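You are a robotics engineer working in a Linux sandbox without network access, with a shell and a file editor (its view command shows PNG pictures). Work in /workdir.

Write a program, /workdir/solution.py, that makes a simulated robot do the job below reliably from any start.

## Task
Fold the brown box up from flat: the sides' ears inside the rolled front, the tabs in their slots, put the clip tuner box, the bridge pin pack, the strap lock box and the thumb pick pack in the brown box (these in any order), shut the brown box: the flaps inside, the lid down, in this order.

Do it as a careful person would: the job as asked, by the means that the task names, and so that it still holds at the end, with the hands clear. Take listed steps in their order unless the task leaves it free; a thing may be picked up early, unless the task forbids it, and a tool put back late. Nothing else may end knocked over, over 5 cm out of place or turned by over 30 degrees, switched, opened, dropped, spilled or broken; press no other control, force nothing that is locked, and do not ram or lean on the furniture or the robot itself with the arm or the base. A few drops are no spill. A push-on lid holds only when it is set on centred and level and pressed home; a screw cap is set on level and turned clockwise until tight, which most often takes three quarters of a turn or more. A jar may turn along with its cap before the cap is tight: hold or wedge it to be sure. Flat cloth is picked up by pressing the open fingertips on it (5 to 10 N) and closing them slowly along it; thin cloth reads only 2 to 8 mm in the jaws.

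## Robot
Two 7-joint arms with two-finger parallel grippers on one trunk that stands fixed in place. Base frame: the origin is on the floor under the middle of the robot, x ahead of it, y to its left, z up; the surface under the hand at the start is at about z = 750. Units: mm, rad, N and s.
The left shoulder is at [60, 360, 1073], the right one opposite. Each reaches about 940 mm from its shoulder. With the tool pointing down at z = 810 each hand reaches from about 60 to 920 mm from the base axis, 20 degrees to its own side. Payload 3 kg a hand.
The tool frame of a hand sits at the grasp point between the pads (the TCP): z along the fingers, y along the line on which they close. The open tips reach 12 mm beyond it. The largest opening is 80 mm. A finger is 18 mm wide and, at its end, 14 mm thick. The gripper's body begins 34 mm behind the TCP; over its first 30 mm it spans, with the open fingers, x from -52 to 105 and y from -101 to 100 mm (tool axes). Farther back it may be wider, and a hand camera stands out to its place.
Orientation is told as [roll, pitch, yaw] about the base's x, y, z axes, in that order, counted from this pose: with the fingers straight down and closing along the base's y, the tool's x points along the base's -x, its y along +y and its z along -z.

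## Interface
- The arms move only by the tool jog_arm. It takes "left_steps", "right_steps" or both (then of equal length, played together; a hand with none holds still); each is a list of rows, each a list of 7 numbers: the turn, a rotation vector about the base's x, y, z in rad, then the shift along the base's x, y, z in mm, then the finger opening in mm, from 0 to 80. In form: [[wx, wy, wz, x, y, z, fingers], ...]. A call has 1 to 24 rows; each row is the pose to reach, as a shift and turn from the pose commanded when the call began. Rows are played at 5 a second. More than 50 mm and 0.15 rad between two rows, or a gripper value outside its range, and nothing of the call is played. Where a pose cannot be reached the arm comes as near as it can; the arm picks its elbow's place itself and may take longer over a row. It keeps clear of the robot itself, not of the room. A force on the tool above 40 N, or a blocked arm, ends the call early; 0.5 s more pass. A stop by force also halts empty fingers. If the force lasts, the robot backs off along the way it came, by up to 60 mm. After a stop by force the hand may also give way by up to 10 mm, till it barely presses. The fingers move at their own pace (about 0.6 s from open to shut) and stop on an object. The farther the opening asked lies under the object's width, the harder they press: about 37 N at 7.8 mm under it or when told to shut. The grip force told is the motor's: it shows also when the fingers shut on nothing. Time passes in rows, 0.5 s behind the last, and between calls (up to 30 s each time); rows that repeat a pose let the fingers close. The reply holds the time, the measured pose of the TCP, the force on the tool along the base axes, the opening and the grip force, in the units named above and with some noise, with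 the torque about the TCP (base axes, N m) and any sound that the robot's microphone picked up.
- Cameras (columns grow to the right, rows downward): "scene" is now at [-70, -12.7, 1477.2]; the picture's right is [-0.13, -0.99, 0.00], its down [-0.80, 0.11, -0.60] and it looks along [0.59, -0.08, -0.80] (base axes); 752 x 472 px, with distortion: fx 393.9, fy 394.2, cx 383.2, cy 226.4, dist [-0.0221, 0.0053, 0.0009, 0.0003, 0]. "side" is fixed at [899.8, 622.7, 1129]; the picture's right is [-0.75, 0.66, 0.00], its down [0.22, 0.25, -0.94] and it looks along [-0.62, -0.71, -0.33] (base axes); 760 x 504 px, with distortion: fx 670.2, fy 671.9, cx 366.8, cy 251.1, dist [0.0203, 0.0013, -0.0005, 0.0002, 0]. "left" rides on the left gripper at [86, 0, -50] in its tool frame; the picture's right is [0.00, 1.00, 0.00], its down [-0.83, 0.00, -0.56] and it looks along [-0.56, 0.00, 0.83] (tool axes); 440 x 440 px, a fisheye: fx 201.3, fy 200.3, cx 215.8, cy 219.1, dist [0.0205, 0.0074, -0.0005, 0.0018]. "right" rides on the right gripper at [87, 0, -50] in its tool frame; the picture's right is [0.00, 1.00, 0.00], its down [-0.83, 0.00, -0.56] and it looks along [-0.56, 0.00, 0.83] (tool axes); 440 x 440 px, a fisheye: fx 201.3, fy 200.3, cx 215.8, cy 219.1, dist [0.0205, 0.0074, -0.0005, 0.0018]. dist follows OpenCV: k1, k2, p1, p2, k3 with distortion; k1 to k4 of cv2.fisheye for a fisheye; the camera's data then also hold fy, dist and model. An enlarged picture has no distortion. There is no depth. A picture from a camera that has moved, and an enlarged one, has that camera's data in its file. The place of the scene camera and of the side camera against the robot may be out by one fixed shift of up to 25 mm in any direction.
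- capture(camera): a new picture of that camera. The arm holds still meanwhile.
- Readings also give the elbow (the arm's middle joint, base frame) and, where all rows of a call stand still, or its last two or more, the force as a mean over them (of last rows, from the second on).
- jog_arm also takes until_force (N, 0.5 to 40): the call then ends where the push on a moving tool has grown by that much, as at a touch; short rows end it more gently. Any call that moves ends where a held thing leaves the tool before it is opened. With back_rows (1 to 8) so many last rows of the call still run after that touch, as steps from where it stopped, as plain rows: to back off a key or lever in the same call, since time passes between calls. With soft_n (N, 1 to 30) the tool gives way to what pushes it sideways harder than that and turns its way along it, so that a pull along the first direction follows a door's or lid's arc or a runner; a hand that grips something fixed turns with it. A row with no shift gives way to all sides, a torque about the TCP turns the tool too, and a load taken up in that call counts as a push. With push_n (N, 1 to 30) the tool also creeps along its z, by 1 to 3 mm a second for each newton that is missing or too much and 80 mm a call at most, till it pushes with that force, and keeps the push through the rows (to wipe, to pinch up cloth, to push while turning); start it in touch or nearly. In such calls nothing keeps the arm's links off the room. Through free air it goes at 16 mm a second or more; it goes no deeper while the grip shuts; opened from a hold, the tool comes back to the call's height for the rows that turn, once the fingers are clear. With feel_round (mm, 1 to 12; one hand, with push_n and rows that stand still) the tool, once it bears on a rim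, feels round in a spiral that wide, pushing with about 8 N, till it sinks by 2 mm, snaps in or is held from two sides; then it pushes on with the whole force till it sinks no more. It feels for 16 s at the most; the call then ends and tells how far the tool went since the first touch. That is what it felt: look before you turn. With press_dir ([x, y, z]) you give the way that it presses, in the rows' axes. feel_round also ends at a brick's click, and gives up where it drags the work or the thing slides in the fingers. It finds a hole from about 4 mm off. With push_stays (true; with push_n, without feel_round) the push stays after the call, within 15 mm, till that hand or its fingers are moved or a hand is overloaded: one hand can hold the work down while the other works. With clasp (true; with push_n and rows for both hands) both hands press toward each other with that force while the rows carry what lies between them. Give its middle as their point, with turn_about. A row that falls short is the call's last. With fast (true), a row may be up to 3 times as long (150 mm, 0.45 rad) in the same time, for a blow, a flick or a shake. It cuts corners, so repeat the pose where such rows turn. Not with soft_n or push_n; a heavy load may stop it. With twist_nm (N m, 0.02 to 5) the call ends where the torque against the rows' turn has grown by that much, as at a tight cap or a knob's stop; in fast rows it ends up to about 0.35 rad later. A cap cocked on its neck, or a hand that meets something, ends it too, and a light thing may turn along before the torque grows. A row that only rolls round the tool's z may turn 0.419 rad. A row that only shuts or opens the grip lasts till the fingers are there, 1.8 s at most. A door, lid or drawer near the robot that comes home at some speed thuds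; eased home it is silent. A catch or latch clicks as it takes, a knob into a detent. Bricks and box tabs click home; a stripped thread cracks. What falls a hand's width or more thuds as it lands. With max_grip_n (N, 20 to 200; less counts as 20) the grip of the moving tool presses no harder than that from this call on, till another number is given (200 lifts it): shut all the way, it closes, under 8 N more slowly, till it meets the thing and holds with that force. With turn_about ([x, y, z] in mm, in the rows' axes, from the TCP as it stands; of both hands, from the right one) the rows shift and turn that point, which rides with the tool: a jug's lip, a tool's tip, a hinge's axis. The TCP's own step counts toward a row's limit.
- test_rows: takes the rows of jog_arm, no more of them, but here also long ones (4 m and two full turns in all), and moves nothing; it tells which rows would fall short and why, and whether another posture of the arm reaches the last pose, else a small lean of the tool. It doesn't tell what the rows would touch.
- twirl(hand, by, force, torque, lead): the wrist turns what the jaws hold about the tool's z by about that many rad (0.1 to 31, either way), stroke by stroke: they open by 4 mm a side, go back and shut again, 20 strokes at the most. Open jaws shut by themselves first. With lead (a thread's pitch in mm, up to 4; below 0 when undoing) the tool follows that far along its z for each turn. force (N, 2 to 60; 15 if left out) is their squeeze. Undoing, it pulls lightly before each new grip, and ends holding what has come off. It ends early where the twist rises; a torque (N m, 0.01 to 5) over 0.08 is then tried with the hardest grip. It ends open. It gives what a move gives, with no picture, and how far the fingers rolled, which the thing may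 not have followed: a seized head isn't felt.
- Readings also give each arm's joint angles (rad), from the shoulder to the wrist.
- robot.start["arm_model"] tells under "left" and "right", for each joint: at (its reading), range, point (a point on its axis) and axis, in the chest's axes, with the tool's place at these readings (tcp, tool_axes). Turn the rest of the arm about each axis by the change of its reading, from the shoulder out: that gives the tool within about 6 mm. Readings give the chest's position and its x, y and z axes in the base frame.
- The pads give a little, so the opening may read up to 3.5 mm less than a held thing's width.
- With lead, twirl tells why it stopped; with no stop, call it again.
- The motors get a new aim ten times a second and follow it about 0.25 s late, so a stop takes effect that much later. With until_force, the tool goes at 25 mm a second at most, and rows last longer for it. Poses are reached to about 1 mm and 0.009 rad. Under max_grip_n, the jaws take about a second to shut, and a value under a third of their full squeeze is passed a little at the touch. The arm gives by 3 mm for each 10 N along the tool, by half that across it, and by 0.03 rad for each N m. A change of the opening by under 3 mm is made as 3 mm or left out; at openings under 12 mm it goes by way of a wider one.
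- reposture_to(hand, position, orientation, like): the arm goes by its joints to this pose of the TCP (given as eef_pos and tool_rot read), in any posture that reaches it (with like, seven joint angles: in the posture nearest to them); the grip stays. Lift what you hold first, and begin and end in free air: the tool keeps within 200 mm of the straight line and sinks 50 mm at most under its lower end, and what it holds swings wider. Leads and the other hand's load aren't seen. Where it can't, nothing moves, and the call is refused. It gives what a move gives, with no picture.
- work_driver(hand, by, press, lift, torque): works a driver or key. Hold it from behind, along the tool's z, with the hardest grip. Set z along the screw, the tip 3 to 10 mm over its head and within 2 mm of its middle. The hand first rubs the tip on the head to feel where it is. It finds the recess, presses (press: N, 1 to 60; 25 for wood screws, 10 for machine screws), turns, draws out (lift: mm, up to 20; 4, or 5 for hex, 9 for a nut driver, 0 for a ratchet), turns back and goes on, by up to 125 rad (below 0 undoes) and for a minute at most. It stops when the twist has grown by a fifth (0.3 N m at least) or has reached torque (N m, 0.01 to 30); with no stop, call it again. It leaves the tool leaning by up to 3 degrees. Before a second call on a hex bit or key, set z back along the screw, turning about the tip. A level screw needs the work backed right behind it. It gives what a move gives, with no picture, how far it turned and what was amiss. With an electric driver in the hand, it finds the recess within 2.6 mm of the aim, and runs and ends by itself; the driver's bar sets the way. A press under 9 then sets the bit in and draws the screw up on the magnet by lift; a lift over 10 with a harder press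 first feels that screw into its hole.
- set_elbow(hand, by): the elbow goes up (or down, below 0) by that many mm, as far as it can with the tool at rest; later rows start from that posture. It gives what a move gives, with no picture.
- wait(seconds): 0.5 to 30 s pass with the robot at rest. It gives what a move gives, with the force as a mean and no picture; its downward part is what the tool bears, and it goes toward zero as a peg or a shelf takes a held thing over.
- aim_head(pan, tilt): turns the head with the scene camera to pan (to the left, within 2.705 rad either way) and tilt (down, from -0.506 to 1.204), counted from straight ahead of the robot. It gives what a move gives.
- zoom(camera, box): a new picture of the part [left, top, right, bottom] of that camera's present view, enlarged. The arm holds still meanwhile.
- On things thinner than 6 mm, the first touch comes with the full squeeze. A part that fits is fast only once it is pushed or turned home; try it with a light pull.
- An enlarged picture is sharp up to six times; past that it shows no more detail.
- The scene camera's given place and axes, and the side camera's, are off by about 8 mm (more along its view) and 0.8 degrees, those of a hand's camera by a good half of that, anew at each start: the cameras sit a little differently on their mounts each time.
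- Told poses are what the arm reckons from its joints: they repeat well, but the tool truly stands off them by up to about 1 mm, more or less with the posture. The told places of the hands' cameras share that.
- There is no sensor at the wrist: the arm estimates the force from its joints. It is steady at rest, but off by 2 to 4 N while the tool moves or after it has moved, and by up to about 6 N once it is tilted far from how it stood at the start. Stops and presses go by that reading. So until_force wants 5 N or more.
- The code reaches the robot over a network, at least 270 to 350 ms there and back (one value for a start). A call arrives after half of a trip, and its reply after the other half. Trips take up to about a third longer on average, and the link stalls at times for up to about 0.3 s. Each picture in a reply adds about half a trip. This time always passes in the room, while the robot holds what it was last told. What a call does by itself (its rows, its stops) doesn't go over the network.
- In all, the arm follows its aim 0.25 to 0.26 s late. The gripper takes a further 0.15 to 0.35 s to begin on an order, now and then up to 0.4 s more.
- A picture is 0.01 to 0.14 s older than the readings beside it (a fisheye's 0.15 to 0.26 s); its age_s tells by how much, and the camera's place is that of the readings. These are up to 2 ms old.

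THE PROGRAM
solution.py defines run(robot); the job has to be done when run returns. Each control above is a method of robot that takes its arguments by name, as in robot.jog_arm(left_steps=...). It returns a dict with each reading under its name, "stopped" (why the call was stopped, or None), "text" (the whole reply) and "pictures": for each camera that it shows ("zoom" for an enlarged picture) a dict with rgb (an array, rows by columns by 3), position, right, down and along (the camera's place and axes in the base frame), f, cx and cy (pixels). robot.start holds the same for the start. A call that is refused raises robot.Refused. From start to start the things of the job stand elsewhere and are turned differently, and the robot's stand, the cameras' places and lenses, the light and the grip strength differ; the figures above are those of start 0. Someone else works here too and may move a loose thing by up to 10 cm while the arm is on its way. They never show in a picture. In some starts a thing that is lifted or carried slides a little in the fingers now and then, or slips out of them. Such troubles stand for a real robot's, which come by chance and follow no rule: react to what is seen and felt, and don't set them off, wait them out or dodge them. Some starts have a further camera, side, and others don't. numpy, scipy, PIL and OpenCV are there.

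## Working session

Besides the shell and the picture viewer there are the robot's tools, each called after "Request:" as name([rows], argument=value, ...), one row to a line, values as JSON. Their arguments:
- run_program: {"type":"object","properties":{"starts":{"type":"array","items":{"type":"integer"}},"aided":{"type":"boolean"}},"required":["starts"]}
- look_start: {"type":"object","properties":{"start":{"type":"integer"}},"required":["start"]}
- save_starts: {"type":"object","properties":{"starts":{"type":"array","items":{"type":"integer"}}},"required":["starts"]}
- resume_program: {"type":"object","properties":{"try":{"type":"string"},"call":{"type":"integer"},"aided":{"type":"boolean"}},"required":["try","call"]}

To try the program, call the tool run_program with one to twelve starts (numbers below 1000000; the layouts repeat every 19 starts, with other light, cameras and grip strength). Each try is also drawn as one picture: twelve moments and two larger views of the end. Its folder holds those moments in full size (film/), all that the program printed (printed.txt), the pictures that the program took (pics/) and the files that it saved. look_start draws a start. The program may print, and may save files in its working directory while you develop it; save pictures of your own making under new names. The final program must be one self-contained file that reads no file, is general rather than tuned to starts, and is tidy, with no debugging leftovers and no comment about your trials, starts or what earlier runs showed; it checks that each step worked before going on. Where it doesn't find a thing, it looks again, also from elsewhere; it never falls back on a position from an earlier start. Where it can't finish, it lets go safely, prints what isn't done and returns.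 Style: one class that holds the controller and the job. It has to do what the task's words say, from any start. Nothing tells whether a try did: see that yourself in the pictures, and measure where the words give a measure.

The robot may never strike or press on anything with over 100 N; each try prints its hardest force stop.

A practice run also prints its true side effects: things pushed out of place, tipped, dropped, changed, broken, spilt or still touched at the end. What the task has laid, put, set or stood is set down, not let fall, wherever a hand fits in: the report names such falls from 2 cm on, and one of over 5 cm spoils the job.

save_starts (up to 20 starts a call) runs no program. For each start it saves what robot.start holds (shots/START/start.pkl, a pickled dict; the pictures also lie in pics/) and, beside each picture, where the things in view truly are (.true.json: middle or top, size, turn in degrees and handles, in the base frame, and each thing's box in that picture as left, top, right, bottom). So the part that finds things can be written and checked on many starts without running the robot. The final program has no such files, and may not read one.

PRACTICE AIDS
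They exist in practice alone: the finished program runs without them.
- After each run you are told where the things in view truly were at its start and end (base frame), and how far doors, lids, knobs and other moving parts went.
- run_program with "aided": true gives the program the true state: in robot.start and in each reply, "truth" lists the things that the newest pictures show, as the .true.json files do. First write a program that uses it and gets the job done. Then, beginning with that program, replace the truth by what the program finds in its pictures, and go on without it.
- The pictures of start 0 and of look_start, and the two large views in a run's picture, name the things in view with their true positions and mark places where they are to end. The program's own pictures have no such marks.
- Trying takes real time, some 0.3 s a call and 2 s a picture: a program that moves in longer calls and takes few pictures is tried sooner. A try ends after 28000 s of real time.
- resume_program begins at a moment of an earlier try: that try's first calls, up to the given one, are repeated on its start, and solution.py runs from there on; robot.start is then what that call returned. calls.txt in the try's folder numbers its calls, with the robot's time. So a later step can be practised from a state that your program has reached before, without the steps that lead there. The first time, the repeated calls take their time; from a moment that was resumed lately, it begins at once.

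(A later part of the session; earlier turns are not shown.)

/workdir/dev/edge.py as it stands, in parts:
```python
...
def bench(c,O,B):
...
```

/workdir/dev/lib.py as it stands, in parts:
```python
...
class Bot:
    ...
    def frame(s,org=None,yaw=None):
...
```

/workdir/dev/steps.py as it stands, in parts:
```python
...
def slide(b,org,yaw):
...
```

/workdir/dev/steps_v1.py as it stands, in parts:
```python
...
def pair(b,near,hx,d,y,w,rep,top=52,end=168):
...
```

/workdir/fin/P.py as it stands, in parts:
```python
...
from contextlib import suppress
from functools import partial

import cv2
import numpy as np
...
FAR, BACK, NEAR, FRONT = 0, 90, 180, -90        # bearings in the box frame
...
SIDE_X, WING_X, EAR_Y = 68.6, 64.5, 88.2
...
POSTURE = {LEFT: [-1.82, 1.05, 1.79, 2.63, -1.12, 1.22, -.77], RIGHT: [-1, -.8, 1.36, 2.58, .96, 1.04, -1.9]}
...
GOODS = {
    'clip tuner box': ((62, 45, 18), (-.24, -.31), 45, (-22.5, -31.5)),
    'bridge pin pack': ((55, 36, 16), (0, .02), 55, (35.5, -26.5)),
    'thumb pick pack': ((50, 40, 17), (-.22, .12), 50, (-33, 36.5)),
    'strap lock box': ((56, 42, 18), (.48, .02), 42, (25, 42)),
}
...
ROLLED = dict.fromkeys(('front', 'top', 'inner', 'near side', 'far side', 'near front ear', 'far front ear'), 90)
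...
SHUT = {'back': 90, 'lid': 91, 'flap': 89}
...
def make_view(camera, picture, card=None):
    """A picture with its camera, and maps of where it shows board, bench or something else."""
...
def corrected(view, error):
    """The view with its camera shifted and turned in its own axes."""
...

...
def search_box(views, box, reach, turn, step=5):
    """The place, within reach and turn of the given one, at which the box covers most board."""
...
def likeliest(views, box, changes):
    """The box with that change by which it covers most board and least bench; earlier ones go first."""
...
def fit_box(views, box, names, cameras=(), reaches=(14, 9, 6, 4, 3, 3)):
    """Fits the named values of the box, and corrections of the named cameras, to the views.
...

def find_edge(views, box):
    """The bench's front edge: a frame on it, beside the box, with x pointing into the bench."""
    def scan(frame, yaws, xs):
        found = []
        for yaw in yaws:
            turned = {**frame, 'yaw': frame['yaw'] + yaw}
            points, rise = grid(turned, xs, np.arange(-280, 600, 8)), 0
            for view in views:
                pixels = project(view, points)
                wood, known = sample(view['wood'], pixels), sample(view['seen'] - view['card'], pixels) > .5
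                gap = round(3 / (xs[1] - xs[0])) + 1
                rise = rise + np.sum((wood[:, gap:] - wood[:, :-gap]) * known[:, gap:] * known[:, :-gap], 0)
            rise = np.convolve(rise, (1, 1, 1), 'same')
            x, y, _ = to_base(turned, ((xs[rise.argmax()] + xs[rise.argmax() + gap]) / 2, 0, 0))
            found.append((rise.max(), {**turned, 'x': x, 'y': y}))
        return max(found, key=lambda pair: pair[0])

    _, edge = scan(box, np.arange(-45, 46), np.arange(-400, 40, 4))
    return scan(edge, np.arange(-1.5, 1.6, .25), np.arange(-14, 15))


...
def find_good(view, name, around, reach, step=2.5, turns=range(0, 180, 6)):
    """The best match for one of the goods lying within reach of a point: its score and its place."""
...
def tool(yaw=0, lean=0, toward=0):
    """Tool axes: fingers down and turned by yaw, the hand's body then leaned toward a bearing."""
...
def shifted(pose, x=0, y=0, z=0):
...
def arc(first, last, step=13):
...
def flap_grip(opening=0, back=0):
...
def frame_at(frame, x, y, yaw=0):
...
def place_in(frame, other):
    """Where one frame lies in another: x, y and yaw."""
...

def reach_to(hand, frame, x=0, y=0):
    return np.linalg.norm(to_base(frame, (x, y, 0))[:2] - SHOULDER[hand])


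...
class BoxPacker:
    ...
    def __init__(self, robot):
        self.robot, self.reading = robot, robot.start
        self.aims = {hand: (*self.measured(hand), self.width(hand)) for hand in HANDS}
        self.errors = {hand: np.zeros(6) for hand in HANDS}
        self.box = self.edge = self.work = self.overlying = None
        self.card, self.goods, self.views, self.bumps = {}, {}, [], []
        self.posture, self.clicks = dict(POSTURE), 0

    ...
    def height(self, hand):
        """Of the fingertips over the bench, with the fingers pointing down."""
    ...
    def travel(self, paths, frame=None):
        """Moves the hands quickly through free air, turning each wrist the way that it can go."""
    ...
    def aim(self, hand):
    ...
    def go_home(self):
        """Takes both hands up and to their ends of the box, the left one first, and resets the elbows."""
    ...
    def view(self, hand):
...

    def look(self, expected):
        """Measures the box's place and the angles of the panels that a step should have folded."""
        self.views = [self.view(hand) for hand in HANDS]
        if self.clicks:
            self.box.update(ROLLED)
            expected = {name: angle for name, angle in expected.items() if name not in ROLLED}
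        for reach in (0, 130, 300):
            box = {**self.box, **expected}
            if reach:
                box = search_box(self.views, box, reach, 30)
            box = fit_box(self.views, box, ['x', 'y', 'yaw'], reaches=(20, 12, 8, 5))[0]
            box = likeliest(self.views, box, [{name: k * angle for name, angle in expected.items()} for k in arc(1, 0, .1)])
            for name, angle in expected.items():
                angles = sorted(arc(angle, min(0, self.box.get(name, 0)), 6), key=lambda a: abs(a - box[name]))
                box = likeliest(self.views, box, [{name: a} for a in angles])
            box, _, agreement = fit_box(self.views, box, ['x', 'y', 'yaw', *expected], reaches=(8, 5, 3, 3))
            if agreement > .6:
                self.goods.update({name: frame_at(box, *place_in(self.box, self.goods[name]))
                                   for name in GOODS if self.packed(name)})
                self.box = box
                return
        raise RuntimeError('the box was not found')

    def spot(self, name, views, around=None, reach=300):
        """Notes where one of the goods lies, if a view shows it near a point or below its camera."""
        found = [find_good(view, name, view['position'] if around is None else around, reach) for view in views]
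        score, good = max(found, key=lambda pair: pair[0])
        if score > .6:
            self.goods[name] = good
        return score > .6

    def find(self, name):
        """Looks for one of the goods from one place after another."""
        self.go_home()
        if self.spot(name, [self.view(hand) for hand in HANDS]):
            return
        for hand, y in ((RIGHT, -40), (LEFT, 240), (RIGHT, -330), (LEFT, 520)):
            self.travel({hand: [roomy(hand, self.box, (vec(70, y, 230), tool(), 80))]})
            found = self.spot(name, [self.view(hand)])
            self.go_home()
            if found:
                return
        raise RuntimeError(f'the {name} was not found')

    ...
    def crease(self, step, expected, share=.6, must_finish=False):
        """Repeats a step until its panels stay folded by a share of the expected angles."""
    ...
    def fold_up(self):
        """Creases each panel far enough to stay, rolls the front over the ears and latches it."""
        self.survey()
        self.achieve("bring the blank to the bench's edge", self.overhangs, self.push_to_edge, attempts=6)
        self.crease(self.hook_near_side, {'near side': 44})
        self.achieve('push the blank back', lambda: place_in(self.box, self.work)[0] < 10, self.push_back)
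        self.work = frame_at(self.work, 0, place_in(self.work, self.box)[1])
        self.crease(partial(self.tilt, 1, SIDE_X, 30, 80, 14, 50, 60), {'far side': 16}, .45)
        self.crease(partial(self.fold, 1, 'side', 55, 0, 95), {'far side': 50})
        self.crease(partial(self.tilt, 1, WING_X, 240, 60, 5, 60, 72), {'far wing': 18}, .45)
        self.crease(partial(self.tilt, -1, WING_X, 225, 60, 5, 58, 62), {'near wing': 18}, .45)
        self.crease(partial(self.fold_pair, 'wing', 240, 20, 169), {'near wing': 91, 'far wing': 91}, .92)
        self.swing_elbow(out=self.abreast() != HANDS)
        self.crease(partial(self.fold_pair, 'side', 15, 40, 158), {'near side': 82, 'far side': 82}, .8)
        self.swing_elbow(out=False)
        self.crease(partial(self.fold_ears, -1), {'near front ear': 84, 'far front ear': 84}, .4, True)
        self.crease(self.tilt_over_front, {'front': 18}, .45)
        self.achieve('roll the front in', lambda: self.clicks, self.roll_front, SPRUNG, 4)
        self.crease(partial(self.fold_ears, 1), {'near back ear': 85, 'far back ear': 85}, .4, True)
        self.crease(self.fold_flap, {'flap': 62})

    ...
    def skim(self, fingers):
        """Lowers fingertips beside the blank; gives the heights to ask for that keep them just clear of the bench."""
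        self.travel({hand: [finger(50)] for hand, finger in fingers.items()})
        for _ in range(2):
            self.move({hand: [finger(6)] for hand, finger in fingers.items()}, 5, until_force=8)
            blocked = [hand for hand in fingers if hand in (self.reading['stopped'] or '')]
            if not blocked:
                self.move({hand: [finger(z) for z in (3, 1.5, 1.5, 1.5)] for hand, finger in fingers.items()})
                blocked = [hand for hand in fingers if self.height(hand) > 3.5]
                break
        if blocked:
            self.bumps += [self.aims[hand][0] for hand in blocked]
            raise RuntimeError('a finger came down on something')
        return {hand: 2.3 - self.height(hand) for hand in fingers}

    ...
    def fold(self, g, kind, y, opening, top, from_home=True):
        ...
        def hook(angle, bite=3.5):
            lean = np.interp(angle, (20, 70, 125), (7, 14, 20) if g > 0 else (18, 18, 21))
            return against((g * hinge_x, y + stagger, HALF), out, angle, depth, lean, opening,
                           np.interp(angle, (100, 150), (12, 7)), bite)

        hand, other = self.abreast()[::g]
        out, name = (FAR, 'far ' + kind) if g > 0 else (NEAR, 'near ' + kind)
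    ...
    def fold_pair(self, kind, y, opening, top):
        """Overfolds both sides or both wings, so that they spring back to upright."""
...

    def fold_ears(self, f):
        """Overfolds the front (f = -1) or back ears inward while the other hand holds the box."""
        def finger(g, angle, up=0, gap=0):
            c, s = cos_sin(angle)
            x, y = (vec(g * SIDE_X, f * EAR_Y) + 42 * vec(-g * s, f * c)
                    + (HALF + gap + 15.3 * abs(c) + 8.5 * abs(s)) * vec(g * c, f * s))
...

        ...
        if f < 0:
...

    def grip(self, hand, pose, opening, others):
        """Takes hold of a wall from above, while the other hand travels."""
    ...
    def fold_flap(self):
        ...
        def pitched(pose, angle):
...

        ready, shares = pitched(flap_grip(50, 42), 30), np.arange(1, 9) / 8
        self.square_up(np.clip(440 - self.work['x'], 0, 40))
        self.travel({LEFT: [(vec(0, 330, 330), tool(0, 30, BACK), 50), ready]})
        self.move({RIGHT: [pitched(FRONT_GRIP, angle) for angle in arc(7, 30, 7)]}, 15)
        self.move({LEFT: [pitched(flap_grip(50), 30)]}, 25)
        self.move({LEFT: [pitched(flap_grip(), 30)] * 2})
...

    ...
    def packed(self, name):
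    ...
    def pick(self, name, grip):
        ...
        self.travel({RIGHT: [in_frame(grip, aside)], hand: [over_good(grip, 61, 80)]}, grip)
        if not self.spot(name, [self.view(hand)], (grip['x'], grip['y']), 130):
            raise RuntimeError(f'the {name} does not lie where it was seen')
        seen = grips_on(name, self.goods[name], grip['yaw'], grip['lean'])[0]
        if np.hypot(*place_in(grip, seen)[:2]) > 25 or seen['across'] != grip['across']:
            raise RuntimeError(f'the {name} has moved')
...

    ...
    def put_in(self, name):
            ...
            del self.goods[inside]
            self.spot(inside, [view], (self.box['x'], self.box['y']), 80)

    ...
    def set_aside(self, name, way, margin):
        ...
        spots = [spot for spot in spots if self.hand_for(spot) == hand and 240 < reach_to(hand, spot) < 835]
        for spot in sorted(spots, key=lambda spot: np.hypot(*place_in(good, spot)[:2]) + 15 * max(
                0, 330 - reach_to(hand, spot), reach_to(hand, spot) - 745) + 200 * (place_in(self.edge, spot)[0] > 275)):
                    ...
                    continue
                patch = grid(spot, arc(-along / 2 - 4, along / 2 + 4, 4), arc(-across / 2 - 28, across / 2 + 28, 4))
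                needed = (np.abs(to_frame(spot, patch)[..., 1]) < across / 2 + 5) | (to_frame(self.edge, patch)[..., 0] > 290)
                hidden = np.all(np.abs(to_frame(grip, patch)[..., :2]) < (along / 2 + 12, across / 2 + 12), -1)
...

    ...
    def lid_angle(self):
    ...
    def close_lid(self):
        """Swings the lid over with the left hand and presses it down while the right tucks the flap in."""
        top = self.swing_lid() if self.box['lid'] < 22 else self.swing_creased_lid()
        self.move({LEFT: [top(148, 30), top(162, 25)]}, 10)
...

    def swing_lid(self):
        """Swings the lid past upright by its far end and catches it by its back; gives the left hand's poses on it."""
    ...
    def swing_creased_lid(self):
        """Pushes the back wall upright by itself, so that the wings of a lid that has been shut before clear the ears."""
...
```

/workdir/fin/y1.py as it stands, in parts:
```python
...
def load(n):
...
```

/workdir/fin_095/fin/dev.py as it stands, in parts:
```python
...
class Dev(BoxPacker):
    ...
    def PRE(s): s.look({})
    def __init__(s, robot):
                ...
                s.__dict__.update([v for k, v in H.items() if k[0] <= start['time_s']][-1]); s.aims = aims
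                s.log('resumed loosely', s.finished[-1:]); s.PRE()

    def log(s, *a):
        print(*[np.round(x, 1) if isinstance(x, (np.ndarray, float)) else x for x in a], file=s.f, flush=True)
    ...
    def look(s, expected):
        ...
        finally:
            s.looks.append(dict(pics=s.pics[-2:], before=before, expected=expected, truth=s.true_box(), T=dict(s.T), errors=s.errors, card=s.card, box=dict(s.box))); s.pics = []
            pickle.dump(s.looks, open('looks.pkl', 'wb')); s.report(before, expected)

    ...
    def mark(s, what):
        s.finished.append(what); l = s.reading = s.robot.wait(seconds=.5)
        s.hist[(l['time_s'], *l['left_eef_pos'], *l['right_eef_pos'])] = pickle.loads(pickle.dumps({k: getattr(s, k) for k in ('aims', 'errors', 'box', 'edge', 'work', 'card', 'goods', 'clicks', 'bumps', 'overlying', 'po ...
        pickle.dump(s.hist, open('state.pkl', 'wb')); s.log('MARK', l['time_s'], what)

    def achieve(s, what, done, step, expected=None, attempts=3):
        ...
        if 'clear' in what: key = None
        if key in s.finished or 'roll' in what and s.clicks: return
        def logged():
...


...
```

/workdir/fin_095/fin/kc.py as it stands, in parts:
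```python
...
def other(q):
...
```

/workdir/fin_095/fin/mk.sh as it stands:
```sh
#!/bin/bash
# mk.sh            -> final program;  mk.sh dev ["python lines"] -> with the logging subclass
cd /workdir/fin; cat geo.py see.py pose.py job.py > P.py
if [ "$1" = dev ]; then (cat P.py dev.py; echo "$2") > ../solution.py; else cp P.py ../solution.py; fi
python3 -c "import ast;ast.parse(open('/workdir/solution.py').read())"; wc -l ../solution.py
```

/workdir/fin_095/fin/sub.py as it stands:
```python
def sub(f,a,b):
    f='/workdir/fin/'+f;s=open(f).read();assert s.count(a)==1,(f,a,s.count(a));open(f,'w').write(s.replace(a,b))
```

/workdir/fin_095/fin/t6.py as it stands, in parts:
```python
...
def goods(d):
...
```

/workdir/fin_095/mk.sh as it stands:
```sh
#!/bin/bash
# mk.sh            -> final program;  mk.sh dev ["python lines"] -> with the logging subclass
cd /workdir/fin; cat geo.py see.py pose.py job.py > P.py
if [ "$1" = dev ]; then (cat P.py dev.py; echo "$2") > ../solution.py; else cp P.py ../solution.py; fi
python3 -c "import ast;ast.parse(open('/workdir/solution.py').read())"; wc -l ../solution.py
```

View /tmp/v.png

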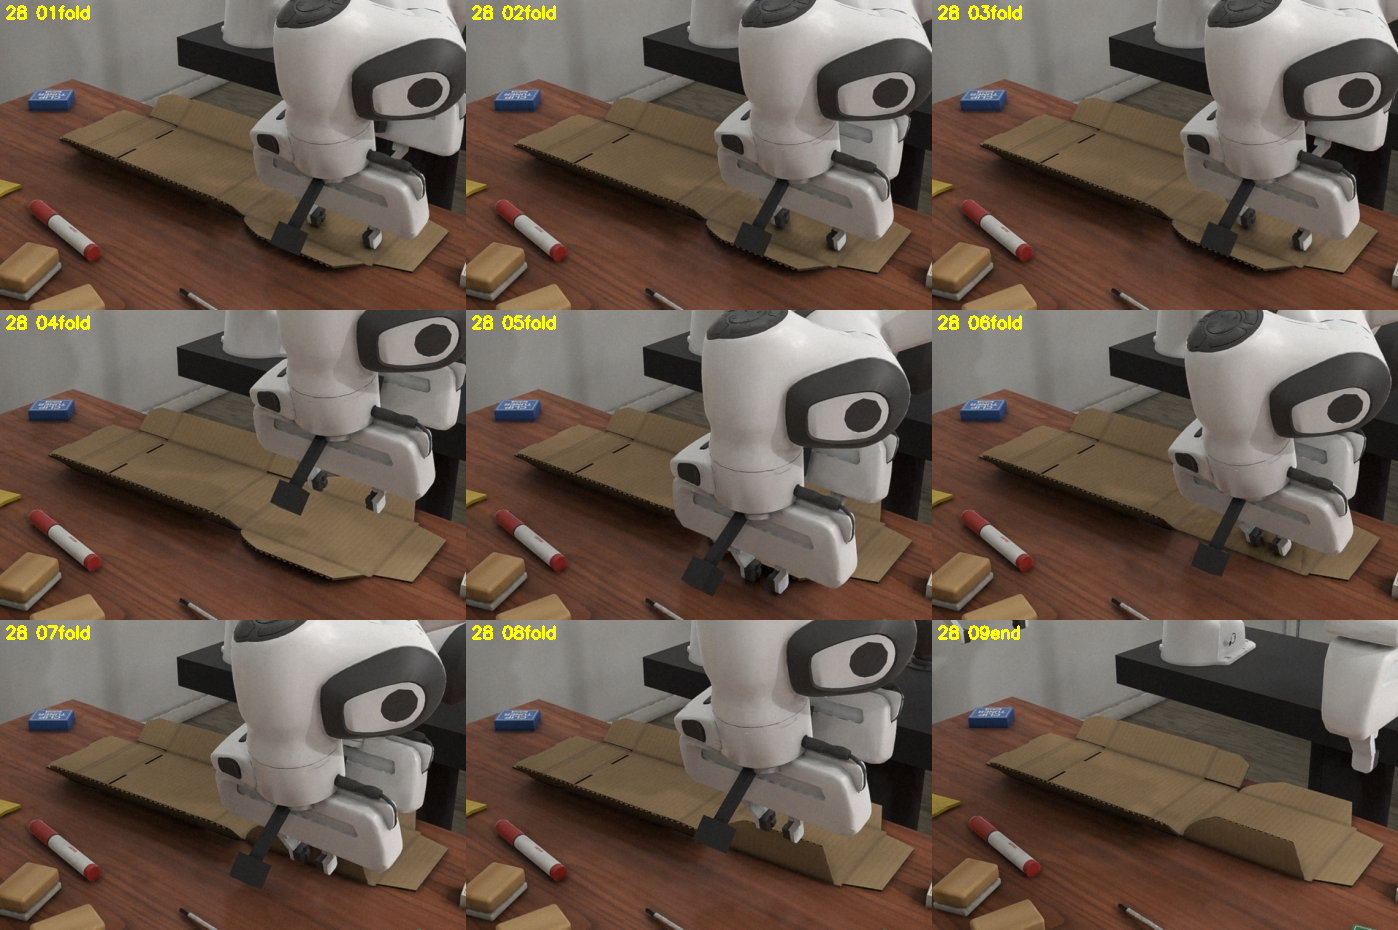

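```bash
cd /workdir/fin; python3 show.py 095 36 -t 48 | cut -c1-210; python3 show.py 095 51 | head -45 | cut -c1-200
```

```text
== 095_start36
 406.8 at(167,-43,2.2) moved(3,-1,0.6) err(2.3,0.3,0.2) fs=81/81 ns=84 q0.80 F20,22  #167 near side and
 436.9 at(167,-43,2.3) moved(-0,-1,0.1) err(2.1,0.6,0.2) ffe=83/80 nfe=84/82 q0.84 F22,3  #177 near front ea
 466.5 at(169,-44,2.2) moved(2,-1,-0.1) err(2.4,-0.3,0.2) fr=18/17 q0.85 F4,28  #190 front 18
  ! 504.1 press:1253 heard: click, click
 519.2 at(173,-28,2.6) moved(4,-1,0.4) err(3.6,-0.2,0.6) fr=90/89 to=90/89 in=90/90 q0.84 F2,6  #211 roll the front in 52,5
 554.3 at(159,-42,0.3) moved(-1,-0,0.3) err(3.0,-0.2,0.3) fbe=85 nbe=85 q0.79 F4,2  #226 near back ear
  shot 1 flap fr=90 to=88 in=92 li=-2 fl=0 fs=89 fw=90 ffe=90 ns=89 nfe=90 [ -4. -13.  66.] 0.0
  flap True [6.2 0.9 7.3]
 594.7 at(194,-46,-0.4) moved(-6,-5,-0.4) err(2.8,-4.4,-0.4) fl=57/63 q0.79 F5,3  #246 flap 62
  spot ctb True 130 0.83 at(-35,-264,11) err(0.0,-1.4,0.5) 
  spot ctb True 80 0.86 at(-18,-37,0) err(3.3,-2.4,1.0) 
 623.9 at(194,-49,-0.2) moved(0,-3,0.2) err(3.2,-2.4,-0.3) q0.85 F2,3  #263 pack the clip tuner bo
  spot tpp True 130 0.82 at(-24,442,50) err(2.5,-2.1,-0.5) 
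  ! 639.0 carry:1349 left hand out of reach, approached as far as the arm can: row 1 (row 1: the arm would meet the robot's body; short by 55.0 mm and 0.087 rad)
     l[-23 430 110] w48.0 F[0 0 0] q[-2.   1.2  1.6  2.8 -1.4  1.2  0.2] r[  40 -280  192] w79.9 F[1 0 1] q[-1.1 -0.7  1.2  2.7  0.8  0.9 -2.1]
  TROUBLE out of reach
     l[-23 430 110] w48.0 F[0 0 0] q[-2.   1.2  1.6  2.8 -1.4  1.2  0.2] r[  40 -280  192] w79.9 F[1 0 1] q[-1.1 -0.7  1.2  2.7  0.8  0.9 -2.1]
  shot 2 trouble fr=89 to=88 in=92 li=-2 fl=63 fw=90 ffe=90 nw=94 [-3.  2.  1.] 0.0
 654.8 at(194,-50,-0.2) moved(-0,-1,0.0) err(2.7,-3.3,-0.2) q0.81 F3,2 
  spot tpp True 130 0.83 at(-25,433,51) err(0.8,-0.5,0.0) 
  spot ctb True 80 0.88 at(-19,-32,0) err(2.2,-1.3,1.0) 
  spot tpp True 80 0.88 at(-32,37,92) err(0.7,0.7,1.5) 
 687.5 at(194,-50,-0.2) moved(-0,1,0.0) err(2.7,-2.6,-0.2) q0.86 F2,2  #299 pack the thumb pick pa
  spot slb True 130 0.76 at(40,-250,-1) err(3.0,-1.9,-0.5) 
  spot ctb True 80 0.86 at(-18,-34,-1) err(3.2,-2.1,-0.5) 
  spot tpp True 80 0.83 at(-31,34,90) err(1.7,-1.1,0.0) 
  spot slb True 80 0.72 at(25,41,2) err(1.7,-1.6,1.5) 
 717.2 at(194,-50,-0.3) moved(0,-0,-0.1) err(2.8,-2.8,-0.3) q0.82 F2,2  #316 pack the strap lock bo
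  park bpp from(-117,494,-16) to(-36,502,16) lean24
  spot bpp True 130 0.87 at(-117,497,74) err(1.0,-0.1,-0.5) 
 746.3 at(194,-49,-0.1) moved(0,0,0.2) err(2.9,-2.5,-0.1) q0.84 F2,2 
  spot bpp True 130 0.80 at(-35,500,107) err(0.4,0.1,0.5) 
  spot ctb True 80 0.74 at(-21,-35,0) err(0.9,-2.0,1.0) 
  spot bpp True 80 0.82 at(37,-29,87) err(1.4,-1.0,-3.0) 
  spot tpp True 80 0.87 at(-31,34,92) err(1.9,0.0,1.5) 
  spot slb True 80 0.77 at(27,43,-1) err(4.4,2.5,-0.5) 
 778.6 at(195,-51,-0.5) moved(1,-2,-0.4) err(3.5,-2.3,-0.5) q0.80 F2,2  #347 pack the bridge pin pa
 816.8 at(198,-48,-0.3) moved(3,3,0.2) err(2.6,0.5,-0.3) ba=12 li=23/-1 q0.97 F4,8  #364 raise the lid 32,6
  ! 832.0 swing_creased_lid:1469 stopped in row 3 (right hand): the force on the tool passed its limit at 40 N (the reading
     l[  0 266  58] w0.0 F[ 2 -2  0] q[-1.6  1.4  1.1  2.7 -1.4  0.6 -0.9] r[   0 -128   61] w4.6 F[-1  1  1] q[ 1.9 -1.  -2.   2.6 -1.4  0.4 -0.5]
  TROUBLE stopped in row 3 (right hand): the force on the tool passed its limit at 40 N (t
     l[  0 266  58] w0.0 F[ 2 -2  0] q[-1.6  1.4  1.1  2.7 -1.4  0.6 -0.9] r[   0 -128   61] w4.6 F[-1  1  1] q[ 1.9 -1.  -2.   2.6 -1.4  0.4 -0.5]
  shot 3 trouble fr=90 to=87 in=92 li=-1 fl=68 fs=90 fw=90 ffe=90 nw=94 nfe=90 [ -2. -25.   1.] 0.0
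 844.1 at(197,-68,-0.2) moved(-3,-27,-0.2) err(2.0,-0.5,-0.3) ba=24 li=7/-1 fl=35/64 q0.93 F4,4 
 880.2 at(200,-73,0.1) moved(3,-5,0.4) err(2.5,2.6,0.1) ba=93 li=90/94 fl=89/85 q0.92 F6,3  #400 swing the lid over 90,
 885.9 at(197,-74,0.2) moved(-2,-0,0.1) err(0.3,2.4,0.2) ba=91/88 li=85/94 fl=89/85 q0.87 F1,2  #406 press the lid down
  shot 4 end fr=89 to=87 in=92 li=94 fl=85 fs=90 ffe=90 nfe=90 [-0. -2.  1.] 0.0
END 893.6 120
== 095_start51
 37.9 at(168,-2,-16.0) err(-0.5,1.3,-0.1) q1.00 F2,2 
  edge 315.9 -0.1 work(464,-71) 4
MARK #21 survey
  park ctb from(15,-283,79) to(31,-355,16) lean0
  spot ctb True 130 0.88 at(16,-279,79) err(0.2,3.6,0.0) 
  TROUBLE the clip tuner box is not between the fingers
     l[-68 387 192] w80.0 F[1 0 1] q[-1.6  0.9  1.6  2.4 -1.1  1.2 -0.9] r[  16 -279   19] w0.0 F[1 1 0] q[-1.5 -0.8  2.1  2.6  1.4  0.6 -1.8]
  shot 1 trouble fr=-0 to=-0 in=-0 li=0 fl=0 ffe=0 nw=0 nfe=-0 [ 0. -1.  1.] 0.0
 79.8 at(168,-2,-16.1) moved(-0,-0,-0.1) err(-0.8,1.0,-0.2) q1.00 F3,3 
  park tpp from(-167,207,-24) to(-180,271,-74) lean0
  spot tpp True 130 0.84 at(-167,207,64) err(1.9,-0.3,0.0) 
 117.2 at(168,-2,-16.1) moved(0,0,-0.0) err(-0.8,1.0,-0.2) q1.00 F4,4 
  park slb from(152,-303,-18) to(157,-319,16) lean0
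  spot slb True 130 0.86 at(154,-304,162) err(2.0,0.7,-0.5) 
 149.0 at(168,-2,-16.0) moved(0,0,0.0) err(-0.7,1.1,-0.1) q1.00 F2,3 
  park ctb from(-25,-328,-12) to(233,-224,24) lean4
  spot ctb True 130 0.88 at(-23,-328,78) err(2.2,0.5,0.5) 
 185.4 at(168,-2,-16.1) moved(-0,-0,-0.0) err(-0.7,1.0,-0.2) q0.99 F2,5 
  park tpp from(-178,269,22) to(-180,271,-74) lean0
  spot tpp True 130 0.78 at(-178,277,21) err(3.9,2.6,4.5) 
  TROUBLE the thumb pick pack has moved
     l[-179  269   80] w80.0 F[1 1 1] q[-1.6  0.7  1.5  2.8 -1.3  0.7  1.2] r[  39 -280  192] w80.0 F[-1  1 -1] q[-1.  -0.7  1.2  2.7  0.8  0.9 -1.7]
  shot 2 trouble fr=-0 to=-0 in=-0 ba=-0 li=0 fl=0 ffe=0 nw=0 nbe=0 [ 1. -1.  1.] 0.0
 210.4 at(168,-2,-16.1) moved(0,0,-0.0) err(-0.7,1.0,-0.2) q1.00 F2,3 
  park tpp from(-178,272,28) to(-180,271,-74) lean0
  spot tpp True 130 0.77 at(-178,277,21) err(3.7,2.6,4.5) 
  TROUBLE the thumb pick pack has moved
     l[-178  272   80] w80.0 F[0 1 1] q[-1.6  0.7  1.5  2.8 -1.3  0.7  1.2] r[  40 -279  192] w80.0 F[ 0  2 -1] q[-1.  -0.8  1.3  2.6  0.9  1.  -1.7]
  shot 3 trouble fr=-0 to=-0 in=-0 ba=-0 li=0 fl=0 ffe=0 nw=0 nbe=0 [ 1. -1.  1.] 0.0
 232.9 at(168,-2,-16.1) moved(-0,0,0.0) err(-0.7,1.0,-0.2) q1.00 F2,3 
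  skim 1.1
 252.6 at(141,-101,-15.5) moved(2,3,0.6) err(0.4,1.3,0.4) q0.99 F3,3 
  contacts (71.3, 336) (80.8, -162)
  TROUBLE a finger came down on something
     l[ 80 336  21] w0.0 F[-5  3 18] q[-0.8  1.2  1.1  2.  -1.3  1.  -0.8] r[  89 -162   14] w0.0 F[-1  2  0] q[-1.8 -0.8  2.2  2.4  1.3  0.7 -2. ]
  shot 4 trouble fr=-0 to=0 in=0 fl=-0 fw=0 ffe=0 [-0. -1.  1.] 0.0
 277.5 at(141,-101,-15.5) moved(-0,0,-0.0) err(0.3,1.5,0.4) q0.99 F19,2 
  contacts (120.7, 280) (80.8, -162)
  skim 0.7 0.2
 303.0 at(92,-97,-0.1) moved(2,-4,-0.1) err(0.7,1.8,-0.2) q0.97 F3,3  #131 bring the blank to the
 326.6 at(94,-98,-0.3) moved(2,-1,-0.1) err(0.1,1.2,-0.4) ns=30 q0.97 F21,5 q2=-1.55 #141 near side 44
 350.0 at(142,-98,0.5) moved(-6,1,0.8) err(0.7,1.5,-0.6) q0.94 F2,2  #150 push the blank back
 378.6 at(142,-97,0.3) moved(0,0,-0.3) err(0.7,1.6,0.2) fs=14/16 q0.91 F21,5  #163 far side 16
 404.8 at(142,-97,0.3) moved(-0,0,0.0) err(-0.5,1.7,0.2) fs=49/49 q0.94 F6,22  #176 far side 50
```

```bash
cd /workdir/fin; cat > /tmp/e1.py <<'E'
from sub import sub
# look
sub('geo.py','from functools import partial\n','from functools import partial\nfrom itertools import product\n')
sub('see.py','''def find_edge(views, box):''','''def refit_box(views, known, expected):
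    """The box after a step that should have folded panels to the expected angles, and the share of it that agrees."""
    fits = []
    for reach, guess in product((0, 130, 300), (expected, {})):
        box = {**known, **guess}
        if reach:
            box = search_box(views, box, reach, 30)
        box = fit_box(views, box, ['x', 'y', 'yaw'], reaches=(20, 12, 8, 5))[0]
        box = likeliest(views, box, [{name: k * angle for name, angle in expected.items()} for k in arc(1, 0, .1)])
        for name, angle in expected.items():
            angles = sorted(arc(angle, min(0, known.get(name, 0)), 6), key=lambda a: abs(a - box[name]))
            box = likeliest(views, box, [{name: a} for a in angles])
        fits.append(fit_box(views, box, ['x', 'y', 'yaw', *expected], reaches=(8, 5, 3, 3))[::2])
        if fits[-1][1] > .65:
            break
    return max(fits, key=lambda fit: fit[1])


def find_edge(views, box):''')
s=open('job.py').read()
a=s.index('    def look(self, expected):'); b=s.index('    def find(self, name):')
s=s[:a]+'''    def look(self, expected):
        """Measures the box's place and the angles of the panels that a step should have folded, from higher up if need be."""
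        if self.clicks:
            self.box.update(ROLLED)
            expected = {name: angle for name, angle in expected.items() if name not in ROLLED}
        self.views = [self.view(hand) for hand in HANDS]
        box, agreement = refit_box(self.views, self.box, expected)
        if agreement < .6:
            self.travel({hand: [shifted(self.aim(hand), z=120)] for hand in HANDS})
            self.views += [self.view(hand) for hand in HANDS]
            self.go_home()
            box, agreement = refit_box(self.views, self.box, expected)
        if agreement < .5:
            raise RuntimeError('the box was not found')
        self.goods.update({name: frame_at(box, *place_in(self.box, self.goods[name])) for name in GOODS if self.packed(name)})
        self.box = box

    def spot(self, name, views, around=None, reach=300):
        """Notes where one of the goods lies, if a view shows it round a frame or below its camera.

        A weaker match will do right at that frame, and a distant look leaves a place alone that it confirms.
        """
        found = [find_good(view, name, (around['x'], around['y']) if around else view['position'], reach) for view in views]
        score, good = max(found, key=lambda pair: pair[0])
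        seen = score > (.45 if around and distance(around, good) < 15 else .6)
        if seen and (around or name not in self.goods or distance(self.goods[name], good) > 12):
            self.goods[name] = good
        return seen

'''+s[b:]
open('job.py','w').write(s)
sub('pose.py','''def reach_to(''','''def distance(frame, other):
    return np.hypot(frame['x'] - other['x'], frame['y'] - other['y'])


def reach_to(''')
sub('job.py',"(grip['x'], grip['y']), 130)","grip, 130)")
sub('job.py',"np.hypot(*place_in(grip, seen)[:2]) > 25","distance(grip, seen) > 25")
sub('job.py',"(self.box['x'], self.box['y']), 80)","self.box, 80)")
sub('job.py',"np.hypot(*place_in(good, spot)[:2]) + 15","distance(good, spot) + 15")
sub('job.py',"arc(-along / 2 - 4, along / 2 + 4, 4)","arc(-along / 2 - 9, along / 2 + 9, 4)")
sub('job.py',"< across / 2 + 5) |","< across / 2 + 11) |")
# lid
sub('job.py',"top = self.swing_lid() if self.box['lid'] < 22 else self.swing_creased_lid()","top = self.swing_creased_lid() if self.lid_angle() > 66 and self.box['lid'] > 22 else self.swing_lid()")
# flap
sub('job.py',"flap_grip(50, 42), 30)","flap_grip(80, 42), 30)")
sub('job.py',"tool(0, 30, BACK), 50), ready]","tool(0, 30, BACK), 80), ready]")
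sub('job.py',"[pitched(flap_grip(50), 30)]","[pitched(flap_grip(80), 30)]")
# wings
sub('job.py','''        self.crease(partial(self.tilt, 1, WING_X, 240, 60, 5, 60, 72), {'far wing': 18}, .45)
        self.crease(partial(self.tilt, -1, WING_X, 225, 60, 5, 58, 62), {'near wing': 18}, .45)
        self.crease(partial(self.fold_pair, 'wing', 240, 20, 169), {'near wing': 91, 'far wing': 91}, .92)
''','''        self.crease(self.fold_wings, {'near wing': 91, 'far wing': 91}, .92)
''')
sub('job.py','''    def fold_ears(self, f):''','''    def fold_wings(self):
        """Starts the creases of the wings that are low, further if they have been started before, and overfolds them."""
        for g, name, pin_y, top, y in ((1, 'far wing', 240, 60, 72), (-1, 'near wing', 225, 58, 62)):
            angle = self.box.get(name, 0)
            if angle < 25:
                self.crease(partial(self.tilt, g, WING_X, pin_y, 60, 5, top + 5 * (angle > 5), y), {name: 18}, .45, True)
        self.fold_pair('wing', 240, 20, 169)

    def fold_ears(self, f):''')
sub('job.py',"            y -= 5\n","            y, top = y - 5, top + .4\n")
sub('job.py',"lean = np.interp(angle, (20, 70, 125), (7, 14, 20) if g > 0 else (18, 18, 21))","lean = np.interp(angle, (16, 30, 70, 125), (7, 8, 14, 20) if g > 0 else (13, 18, 18, 21))")
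sub('job.py',"np.interp(angle, (100, 150), (12, 7)), bite)\n\n        hand, other","np.interp(angle, (100, 150), (12, 7)), bite, 1.5)\n\n        hand, other")
# skim
sub('job.py',"self.posture, self.clicks = dict(POSTURE), 0","self.posture, self.clicks, self.slides = dict(POSTURE), 0, 0")
sub('job.py',"        return {hand: 2.3 - self.height(hand) for hand in fingers}","        self.slides += 1\n        return {hand: max(.8, 2.3 - .4 * self.slides) - self.height(hand) for hand in fingers}")
sub('job.py','''"""Lowers fingertips beside the blank; gives the heights to ask for that keep them just clear of the bench."""''','''"""Lowers fingertips beside the blank; gives the heights to ask for that graze the bench, lower with each slide."""''')
# dev
sub('dev.py',"if key in s.finished or 'roll' in what and s.clicks: return","if key in s.skip: s.skip.remove(key); return\n        if 'roll' in what and s.clicks: return")
sub('dev.py',"s.log('resumed loosely', s.finished[-1:]); s.PRE()\n","s.log('resumed loosely', s.finished[-1:]); s.PRE()\n        s.skip = list(s.finished)\n")
sub('dev.py',"'clicks', 'bumps',","'clicks', 'slides', 'bumps',")
sub('dev.py',"s.pics[-2:], before","s.pics[-len(s.views):], before")
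E
PYTHONPATH=. python3 /tmp/e1.py; ./mk.sh dev "Dev.STOP='near wing and'"; cat > t12.py <<'E'
"""replay all looks of a run with refit_box"""
import sys,glob,pickle,time
from P import *
import multiprocessing as mp
def views(l): return [corrected(make_view(c,{**p,'rgb':cv2.imdecode(p['rgb'],1)},l['card'][c]),l['errors'][c]) for c,p in l['pics']]
for l in pickle.load(open(f'/workdir/runs/{sys.argv[1]}/looks.pkl','rb'))[int(sys.argv[2]):]:
    t0=time.time();b,q=refit_box(views(l),l['before'],l['expected']);t=l['truth']
    print(t and np.round(place_in(t,b),1),{n:(round(b[n]),t and t.get(n)) for n in l['expected']},round(q,2),round(time.time()-t0,1))
E
python3 t12.py 095_start23 -2
```

```text
1695 ../solution.py
[ 2.   0.5 -0.3] {'back': (11, None), 'lid': (23, -0.5)} 0.92 1.0
[ 1.4 22.3 -0.6] {'back': (8, None), 'lid': (26, None), 'flap': (29, 64.1)} 0.67 1.3
```

Request:
resume_program(try="095_start28", call=92, aided=true)

```text
start 28: the program ran to its end; ended at 311 s after 43 calls; force stops 0; side effects: none; picture: runs/097_start28/film.png
truly, at the start (base frame, mm): brown box middle [602.0, -53.0, 751.0], turned -11.0 degrees; clip tuner box middle [561.0, -379.0, 759.0], turned -51.0 degrees; brown box inside top [602.0, -51.0, 753.0], turned -11.0 degrees; bridge pin pack middle [575.0, 362.0, 758.0], turned -77.0 degrees; strap lock box middle [705.0, -387.0, 759.0], turned 65.0 degrees; thumb pick pack middle [694.0, 354.0, 758.0], turned -164.0 degrees; brown box left lid wing middle [562.0, 190.0, 751.0], turned to 0.0 degrees (shut 90.0, open 0.0); brown box lid flap middle [664.0, 276.0, 751.0], turned to 0.0 degrees (shut 90.0, open 0.0); brown box inner wall middle [570.0, -223.0, 751.0], turned to 0.0 degrees (shut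 90.0, open 0.0); brown box lid middle [644.0, 171.0, 751.0], turned to 0.0 degrees (shut 90.0, open 0.0); brown box left front ear middle [488.0, -151.0, 751.0], turned to -0.0 degrees (shut 90.0, open 0.0); brown box wall top middle [575.0, -196.0, 751.0], turned to -0.0 degrees (shut 90.0, open 0.0); brown box front wall middle [580.0, -168.0, 751.0], turned to -0.0 degrees (shut 90.0, open 0.0); brown box right lid wing middle [728.0, 159.0, 751.0], turned to 0.0 degrees (shut 90.0, open 0.0); brown box left back ear middle [531.0, 79.0, 751.0], turned to 0.0 degrees (shut 90.0, open 0.0); cross screwdriver middle [795.0, 220.0, 765.0], turned -97.0 degrees
truly, at the end (base frame, mm): brown box middle [575.0, -66.0, 751.0], turned 3.0 degrees; clip tuner box middle [561.0, -379.0, 759.0], turned -51.0 degrees; brown box inside top [575.0, -65.0, 753.0], turned 3.0 degrees; bridge pin pack middle [575.0, 362.0, 758.0], turned -77.0 degrees; strap lock box middle [705.0, -387.0, 759.0], turned 65.0 degrees; thumb pick pack middle [694.0, 354.0, 758.0], turned -164.0 degrees; brown box inner wall middle [584.0, -239.0, 752.0], turned to 0.1 degrees (shut 90.0, open 0.0); brown box right front ear middle [667.0, -180.0, 770.0], turned to 0.1 degrees (shut 90.0, open 0.0); brown box wall top middle [582.0, -211.0, 752.0], turned to -0.0 degrees (shut 90.0, open 0.0); brown box lid flap middle [560.0, 268.0, 752.0], turned to 0.2 degrees (shut 90.0, open 0.0); brown box front wall middle [581.0, -183.0, 752.0], turned to 0.4 degrees (shut 90.0, open 0.0); brown box left front ear middle [494.0, -188.0, 768.0], turned to 0.0 degrees (shut 90.0, open 0.0); brown box right lid wing middle [630.0, 168.0, 771.0], turned to 88.7 degrees (shut 90.0, open 0.0); brown box lid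 middle [565.0, 162.0, 752.0], turned to -0.0 degrees (shut 90.0, open 0.0); brown box left lid wing middle [501.0, 162.0, 771.0], turned to 93.5 degrees (shut 90.0, open 0.0); brown box right side middle [661.0, -62.0, 770.0], turned to 48.1 degrees (shut 90.0, open 0.0)
truly, parts that move: brown box left lid wing turns from 90 (shut) to 0 (open) degrees: 0 at the start, -0.1 to 165.6 on the way, 93.5 at the end; brown box lid flap turns from 90 (shut) to 0 (open) degrees: 0 at the start, 0 to 0.2 on the way, 0.2 at the end; brown box inner wall turns from 90 (shut) to 0 (open) degrees: 0 at the start, 0 to 0.1 on the way, 0.1 at the end; brown box lid turns from 90 (shut) to 0 (open) degrees: 0 at the start, -0.4 to 8.2 on the way, -0 at the end; brown box left front ear turns from 90 (shut) to 0 (open) degrees: -0 at the start, -0 to -0 on the way, 0 at the end; brown box wall top turns from 90 (shut) to 0 (open) degrees: -0 at the start, -0 to -0 on the way, -0 at the end; brown box front wall turns from 90 (shut) to 0 (open) degrees: -0 at the start, -0 to 0.7 on the way, 0.4 at the end; brown box right lid wing turns from 90 (shut) to 0 (open) degrees: 0 at the start, 0 to 163.2 on the way, 88.7 at the end
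```

```bash
cd /workdir/fin; cat > /tmp/e2.py <<'E'
from sub import sub
sub('see.py',"""        box = likeliest(views, box, [{name: k * angle for name, angle in expected.items()} for k in arc(1, 0, .1)])
""","""        box = likeliest(views, box, [{name: k * angle + (1 - k) * known.get(name, 0) for name, angle in expected.items()}
                                     for k in arc(1, 0, .1)])
""")
sub('see.py',"if fits[-1][1] > .65:","if fits[-1][1] > .72:")
E
PYTHONPATH=. python3 /tmp/e2.py; ./mk.sh dev; python3 t12.py 095_start23 -2; python3 t12.py 095_start36 -4; python3 show.py 097
```

```text
1696 ../solution.py
[ 2.   0.5 -0.3] {'back': (11, None), 'lid': (23, -0.5)} 0.92 1.3
[ 1.2 11.7 -0.7] {'back': (0, None), 'lid': (34, None), 'flap': (42, 64.1)} 0.73 1.3
[ 2.6  0.5 -0.3] {'back': (12, None), 'lid': (23, -0.6)} 0.97 0.9
[ 1.9 -0.5 -0.3] {'back': (24, None), 'lid': (7, -0.8), 'flap': (61, 64.1)} 0.99 0.9
[2.5 2.6 0.1] {'back': (93, None), 'lid': (90, 94.5), 'flap': (89, 85.2)} 0.92 0.8
[0.3 2.4 0.2] {'back': (91, 87.6), 'lid': (85, 94.5), 'flap': (89, 85.2)} 0.87 0.9
== 097_start28
resumed r/runs/095_start28/state.pkl ['fold the far wing 18']
 242.8 at(102,-68,1.4) moved(-3,-1,-0.5) err(0.1,-1.1,-0.9) nw=13 q0.87 F29,5 q2=-1.45 #106 near wing 18
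 281.1 at(107,-67,2.2) moved(5,1,0.9) err(0.0,-1.3,-1.0) fw=90/89 nw=80/86 q0.77 F21,14 q2=-1.40
 306.8 at(109,-68,2.3) moved(2,-0,0.0) err(0.5,-1.8,-1.0) fw=90/89 nw=93/94 q0.80 F22,9 q2=-1.40 #134 near wing and
  shot 1 end fr=0 to=-0 in=0 li=-0 fl=0 fs=48 fw=89 ffe=0 nw=94 nfe=0 [-1.  2.  1.] 1.0
END 310.0 11
```

```bash
cd /workdir/fin; cat > t13.py <<'E'
"""replay all looks of runs with refit_box; print deviations"""
import sys,glob,pickle,time
from P import *
import multiprocessing as mp
def views(l): return [corrected(make_view(c,{**p,'rgb':cv2.imdecode(p['rgb'],1)},l['card'][c]),l['errors'][c]) for c,p in l['pics']]
def one(d):
    o=[]
    for i,l in enumerate(pickle.load(open(d+'/looks.pkl','rb'))):
        if not l['expected']: continue
        k=dict(l['before']);ex=l['expected']
        if l['box'].get('top')==90: k.update(ROLLED);ex={n:a for n,a in ex.items() if n not in ROLLED}
        b,q=refit_box(views(l),k,ex);t=l['truth'];old=l['box']
        w=[f"{n}={b[n]:.0f}/old{old[n]:.0f}/"+(f"{t[n]:.0f}" if t and n in t else '?') for n in ex if abs(b[n]-old[n])>3 or t and n in t and abs(b[n]-t[n])>6]
        if w or distance(b,old)>1.5 or q<.72: o.append(f"{i} d{distance(b,old):.0f} q{q:.2f} "+' '.join(w))
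    return d[-11:]+' '+'; '.join(o)
if __name__=='__main__':
    cv2.setNumThreads(1)
    with mp.Pool(2) as p:
        for r in p.imap(one,[d for a in sys.argv[1:] for d in sorted(glob.glob(f'/workdir/runs/{a}'))]): print(r)
E
time python3 t13.py '095_*'
```

```text
095_start15 18 d0 q0.92 lid=22/old22/-0; 19 d0 q0.91 lid=83/old83/94
095_start23 22 d0 q0.92 lid=23/old23/-0; 23 d24 q0.73 back=-0/old11/? lid=34/old23/? flap=42/old57/64
095_start27 20 d0 q0.98 lid=81/old81/94
095_start28 6 d0 q0.87 far wing=11/old11/17
095_start30 19 d0 q0.68 
095_start35 23 d0 q0.86 lid=82/old82/94
095_start36 17 d0 q0.79 flap=57/old57/63; 24 d0 q0.97 lid=23/old23/-1; 25 d0 q0.99 lid=7/old7/-1 flap=61/old35/64; 27 d0 q0.87 lid=85/old85/94
095_start40 15 d0 q0.72 ; 24 d0 q0.87 lid=82/old82/92; 25 d0 q0.89 flap=51/old51/88
095_start43 25 d0 q0.92 lid=84/old84/94
095_start51 22 d0 q0.86 flap=56/old56/62; 27 d0 q0.91 lid=22/old22/-0; 28 d0 q0.83 lid=83/old83/94; 29 d0 q0.92 flap=45/old45/86
real	0m53.456s
user	1m25.944s
sys	0m12.949s
```

```bash
cd /workdir/fin; for r in 088 095; do python3 show.py $r -g 'raise the lid' | grep -o 'ba=.*q0...' | tr '\n' ';'; done; echo; cat > /tmp/t.py <<'E'
import sys,glob,pickle,time
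from P import *
def views(l): return [corrected(make_view(c,{**p,'rgb':cv2.imdecode(p['rgb'],1)},l['card'][c]),l['errors'][c]) for c,p in l['pics']]
for d in sorted(glob.glob('/workdir/runs/095_*')):
    L=pickle.load(open(d+'/looks.pkl','rb'))
    for i,l in enumerate(L):
        if l['expected']=={'back':32,'lid':6}:
            b,q=refit_box(views(l),l['before'],{'back':32});t=l['truth']
            print(d[-8:],t and np.round(place_in(t,b),1),round(b['back']),t and t.get('back'),round(q,2),end=' | ')
            l=L[i+1];b,q=refit_box(views(l),b,l['expected']);t=l['truth']
            print(t and np.round(place_in(t,b),1),{n:round(b[n]) for n in SHUT},round(q,2))
E
PYTHONPATH=. python3 /tmp/t.py
```

```text
ba=30 li=-1/-0 q0.92;ba=26 li=4/-1 q0.89;ba=10 li=26/-0 q0.90;ba=27 li=2/-0 q0.94;ba=30 li=10/6 q0.68;ba=5 li=19/24 q0.87;ba=32 li=-3/-0 q0.91;ba=25 li=7/-0 q0.95;ba=13 li=22/-0 q0.92;ba=11 li=23/-0 q0.92;ba=29 li=-0/-1 q0.95;ba=12 li=23/-1 q0.97;ba=26 li=4/-0 q0.91;ba=28 li=-1/-1 q0.95;ba=12 li=22/-0 q0.91;Traceback (most recent call last):
  File "/tmp/t.py", line 2, in <module>
    from P import *
  File "/workdir/fin/P.py", line 11, in <module>
    import cv2
ModuleNotFoundError: No module named 'cv2'
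```

```bash
cd /workdir/fin; echo $PYTHONPATH; cp /tmp/t.py y2.py; python3 y2.py; grep -l "li=19/24\|li=10/6" ../runs/088*/log.txt; grep -B3 -A6 "li=19/24" ../runs/088*/log.txt | cut -c1-220
```

```text
_start15 [ 1.9 -0.2  0.3] 30 None 0.91 | [ 2.5 -0.4  0.5] {'back': 91, 'lid': 79, 'flap': 89} 0.88
_start23 [ 2.   0.5 -0.2] 29 None 0.9 | [ 1.1  2.  -0.5] {'back': 26, 'lid': -1, 'flap': 8} 0.83
_start27 [ 0.  -1.1 -0.3] 29 None 0.99 | [1.6 0.8 0.6] {'back': 94, 'lid': 81, 'flap': 89} 0.98
_start35 [ 0.9 -1.2  0.2] 29 None 0.94 | [ 1.5 -0.3  0.9] {'back': 90, 'lid': 82, 'flap': 89} 0.88
_start36 [ 2.6  0.7 -0.2] 29 None 0.95 | [ 2.  -0.4 -0.3] {'back': 24, 'lid': 7, 'flap': 61} 0.99
_start40 [ 1.1  0.3 -0.3] 29 None 0.91 | [1.5 1.1 0.1] {'back': 92, 'lid': 82, 'flap': 89} 0.87
_start43 [ 1.3  0.7 -0.3] 27 None 0.93 | [ 1.1  1.3 -0.1] {'back': 90, 'lid': 84, 'flap': 89} 0.92
_start51 [ 0.8  0.  -0.2] 29 None 0.91 | [ 1.6 -0.3 -0.3] {'back': 91, 'lid': 83, 'flap': 89} 0.87
../runs/088_start21/log.txt
../runs/088_start23/log.txt
../runs/088_start23/log.txt-  TROUBLE stopped in row 13 (right hand): the force on the tool passed its limit at 42 N (
../runs/088_start23/log.txt-     l[  1  74 250] w2.5 F[-1  4 -3] q[ 0.4  0.9  1.   1.2 -0.9  2.1  1.3] r[70 -7 53] w2.5 F[ 0 -3  2] q[ 2.  -1.2 -2.   2.4 -1.2  0.5 -0.7]
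../runs/088_start23/log.txt-  shot 4 trouble fr=90 to=76 in=103 li=72 fl=27 fs=90 ffe=90 fbe=92 nw=88 [ 1.  3. 17.] 1.0
../runs/088_start23/log.txt:  look 759.0 at(175,-180,-0.0) moved(2,4,0.2) err(1.2,0.5,0.1) to=90/76 in=90/103 ba=5 li=19/24 q0.87 F6,5 
../runs/088_start23/log.txt-MARK 762.2 raise the lid 32,6
../runs/088_start23/log.txt-  look 799.7 at(196,-63,-3.6) moved(21,117,-3.6) err(0.6,-2.6,0.5) to=90/76 ba=24/10 li=56/75 fl=36/61 fbe=85/103 nbe=85/103 q0.70 F32,4 
../runs/088_start23/log.txt-  look 838.9 at(206,88,-3.7) moved(-0,151,-0.1) err(1.7,-2.5,0.3) ba=23/9 li=57/75 fl=36/61 fbe=85/104 nbe=85/104 q0.76 F38,5 
../runs/088_start23/log.txt-  ! 856.0 close_lid:1402 stopped in row 5 (left hand): the force on the tool passed its limit at 46 N (the readings
../runs/088_start23/log.txt-     l[  0  88 129] w80.0 F[ 0 -4  5] q[-1.3  1.   1.3  2.6 -0.8  0.5  0.6] r[ 67 -56  40] w2.5 F[ 2 -1  0] q[ 2.6 -1.2 -2.1  2.  -1.3  0.4 -0.2]
../runs/088_start23/log.txt-  TROUBLE stopped in row 5 (left hand): the force on the tool passed its limit at 46 N (th
```

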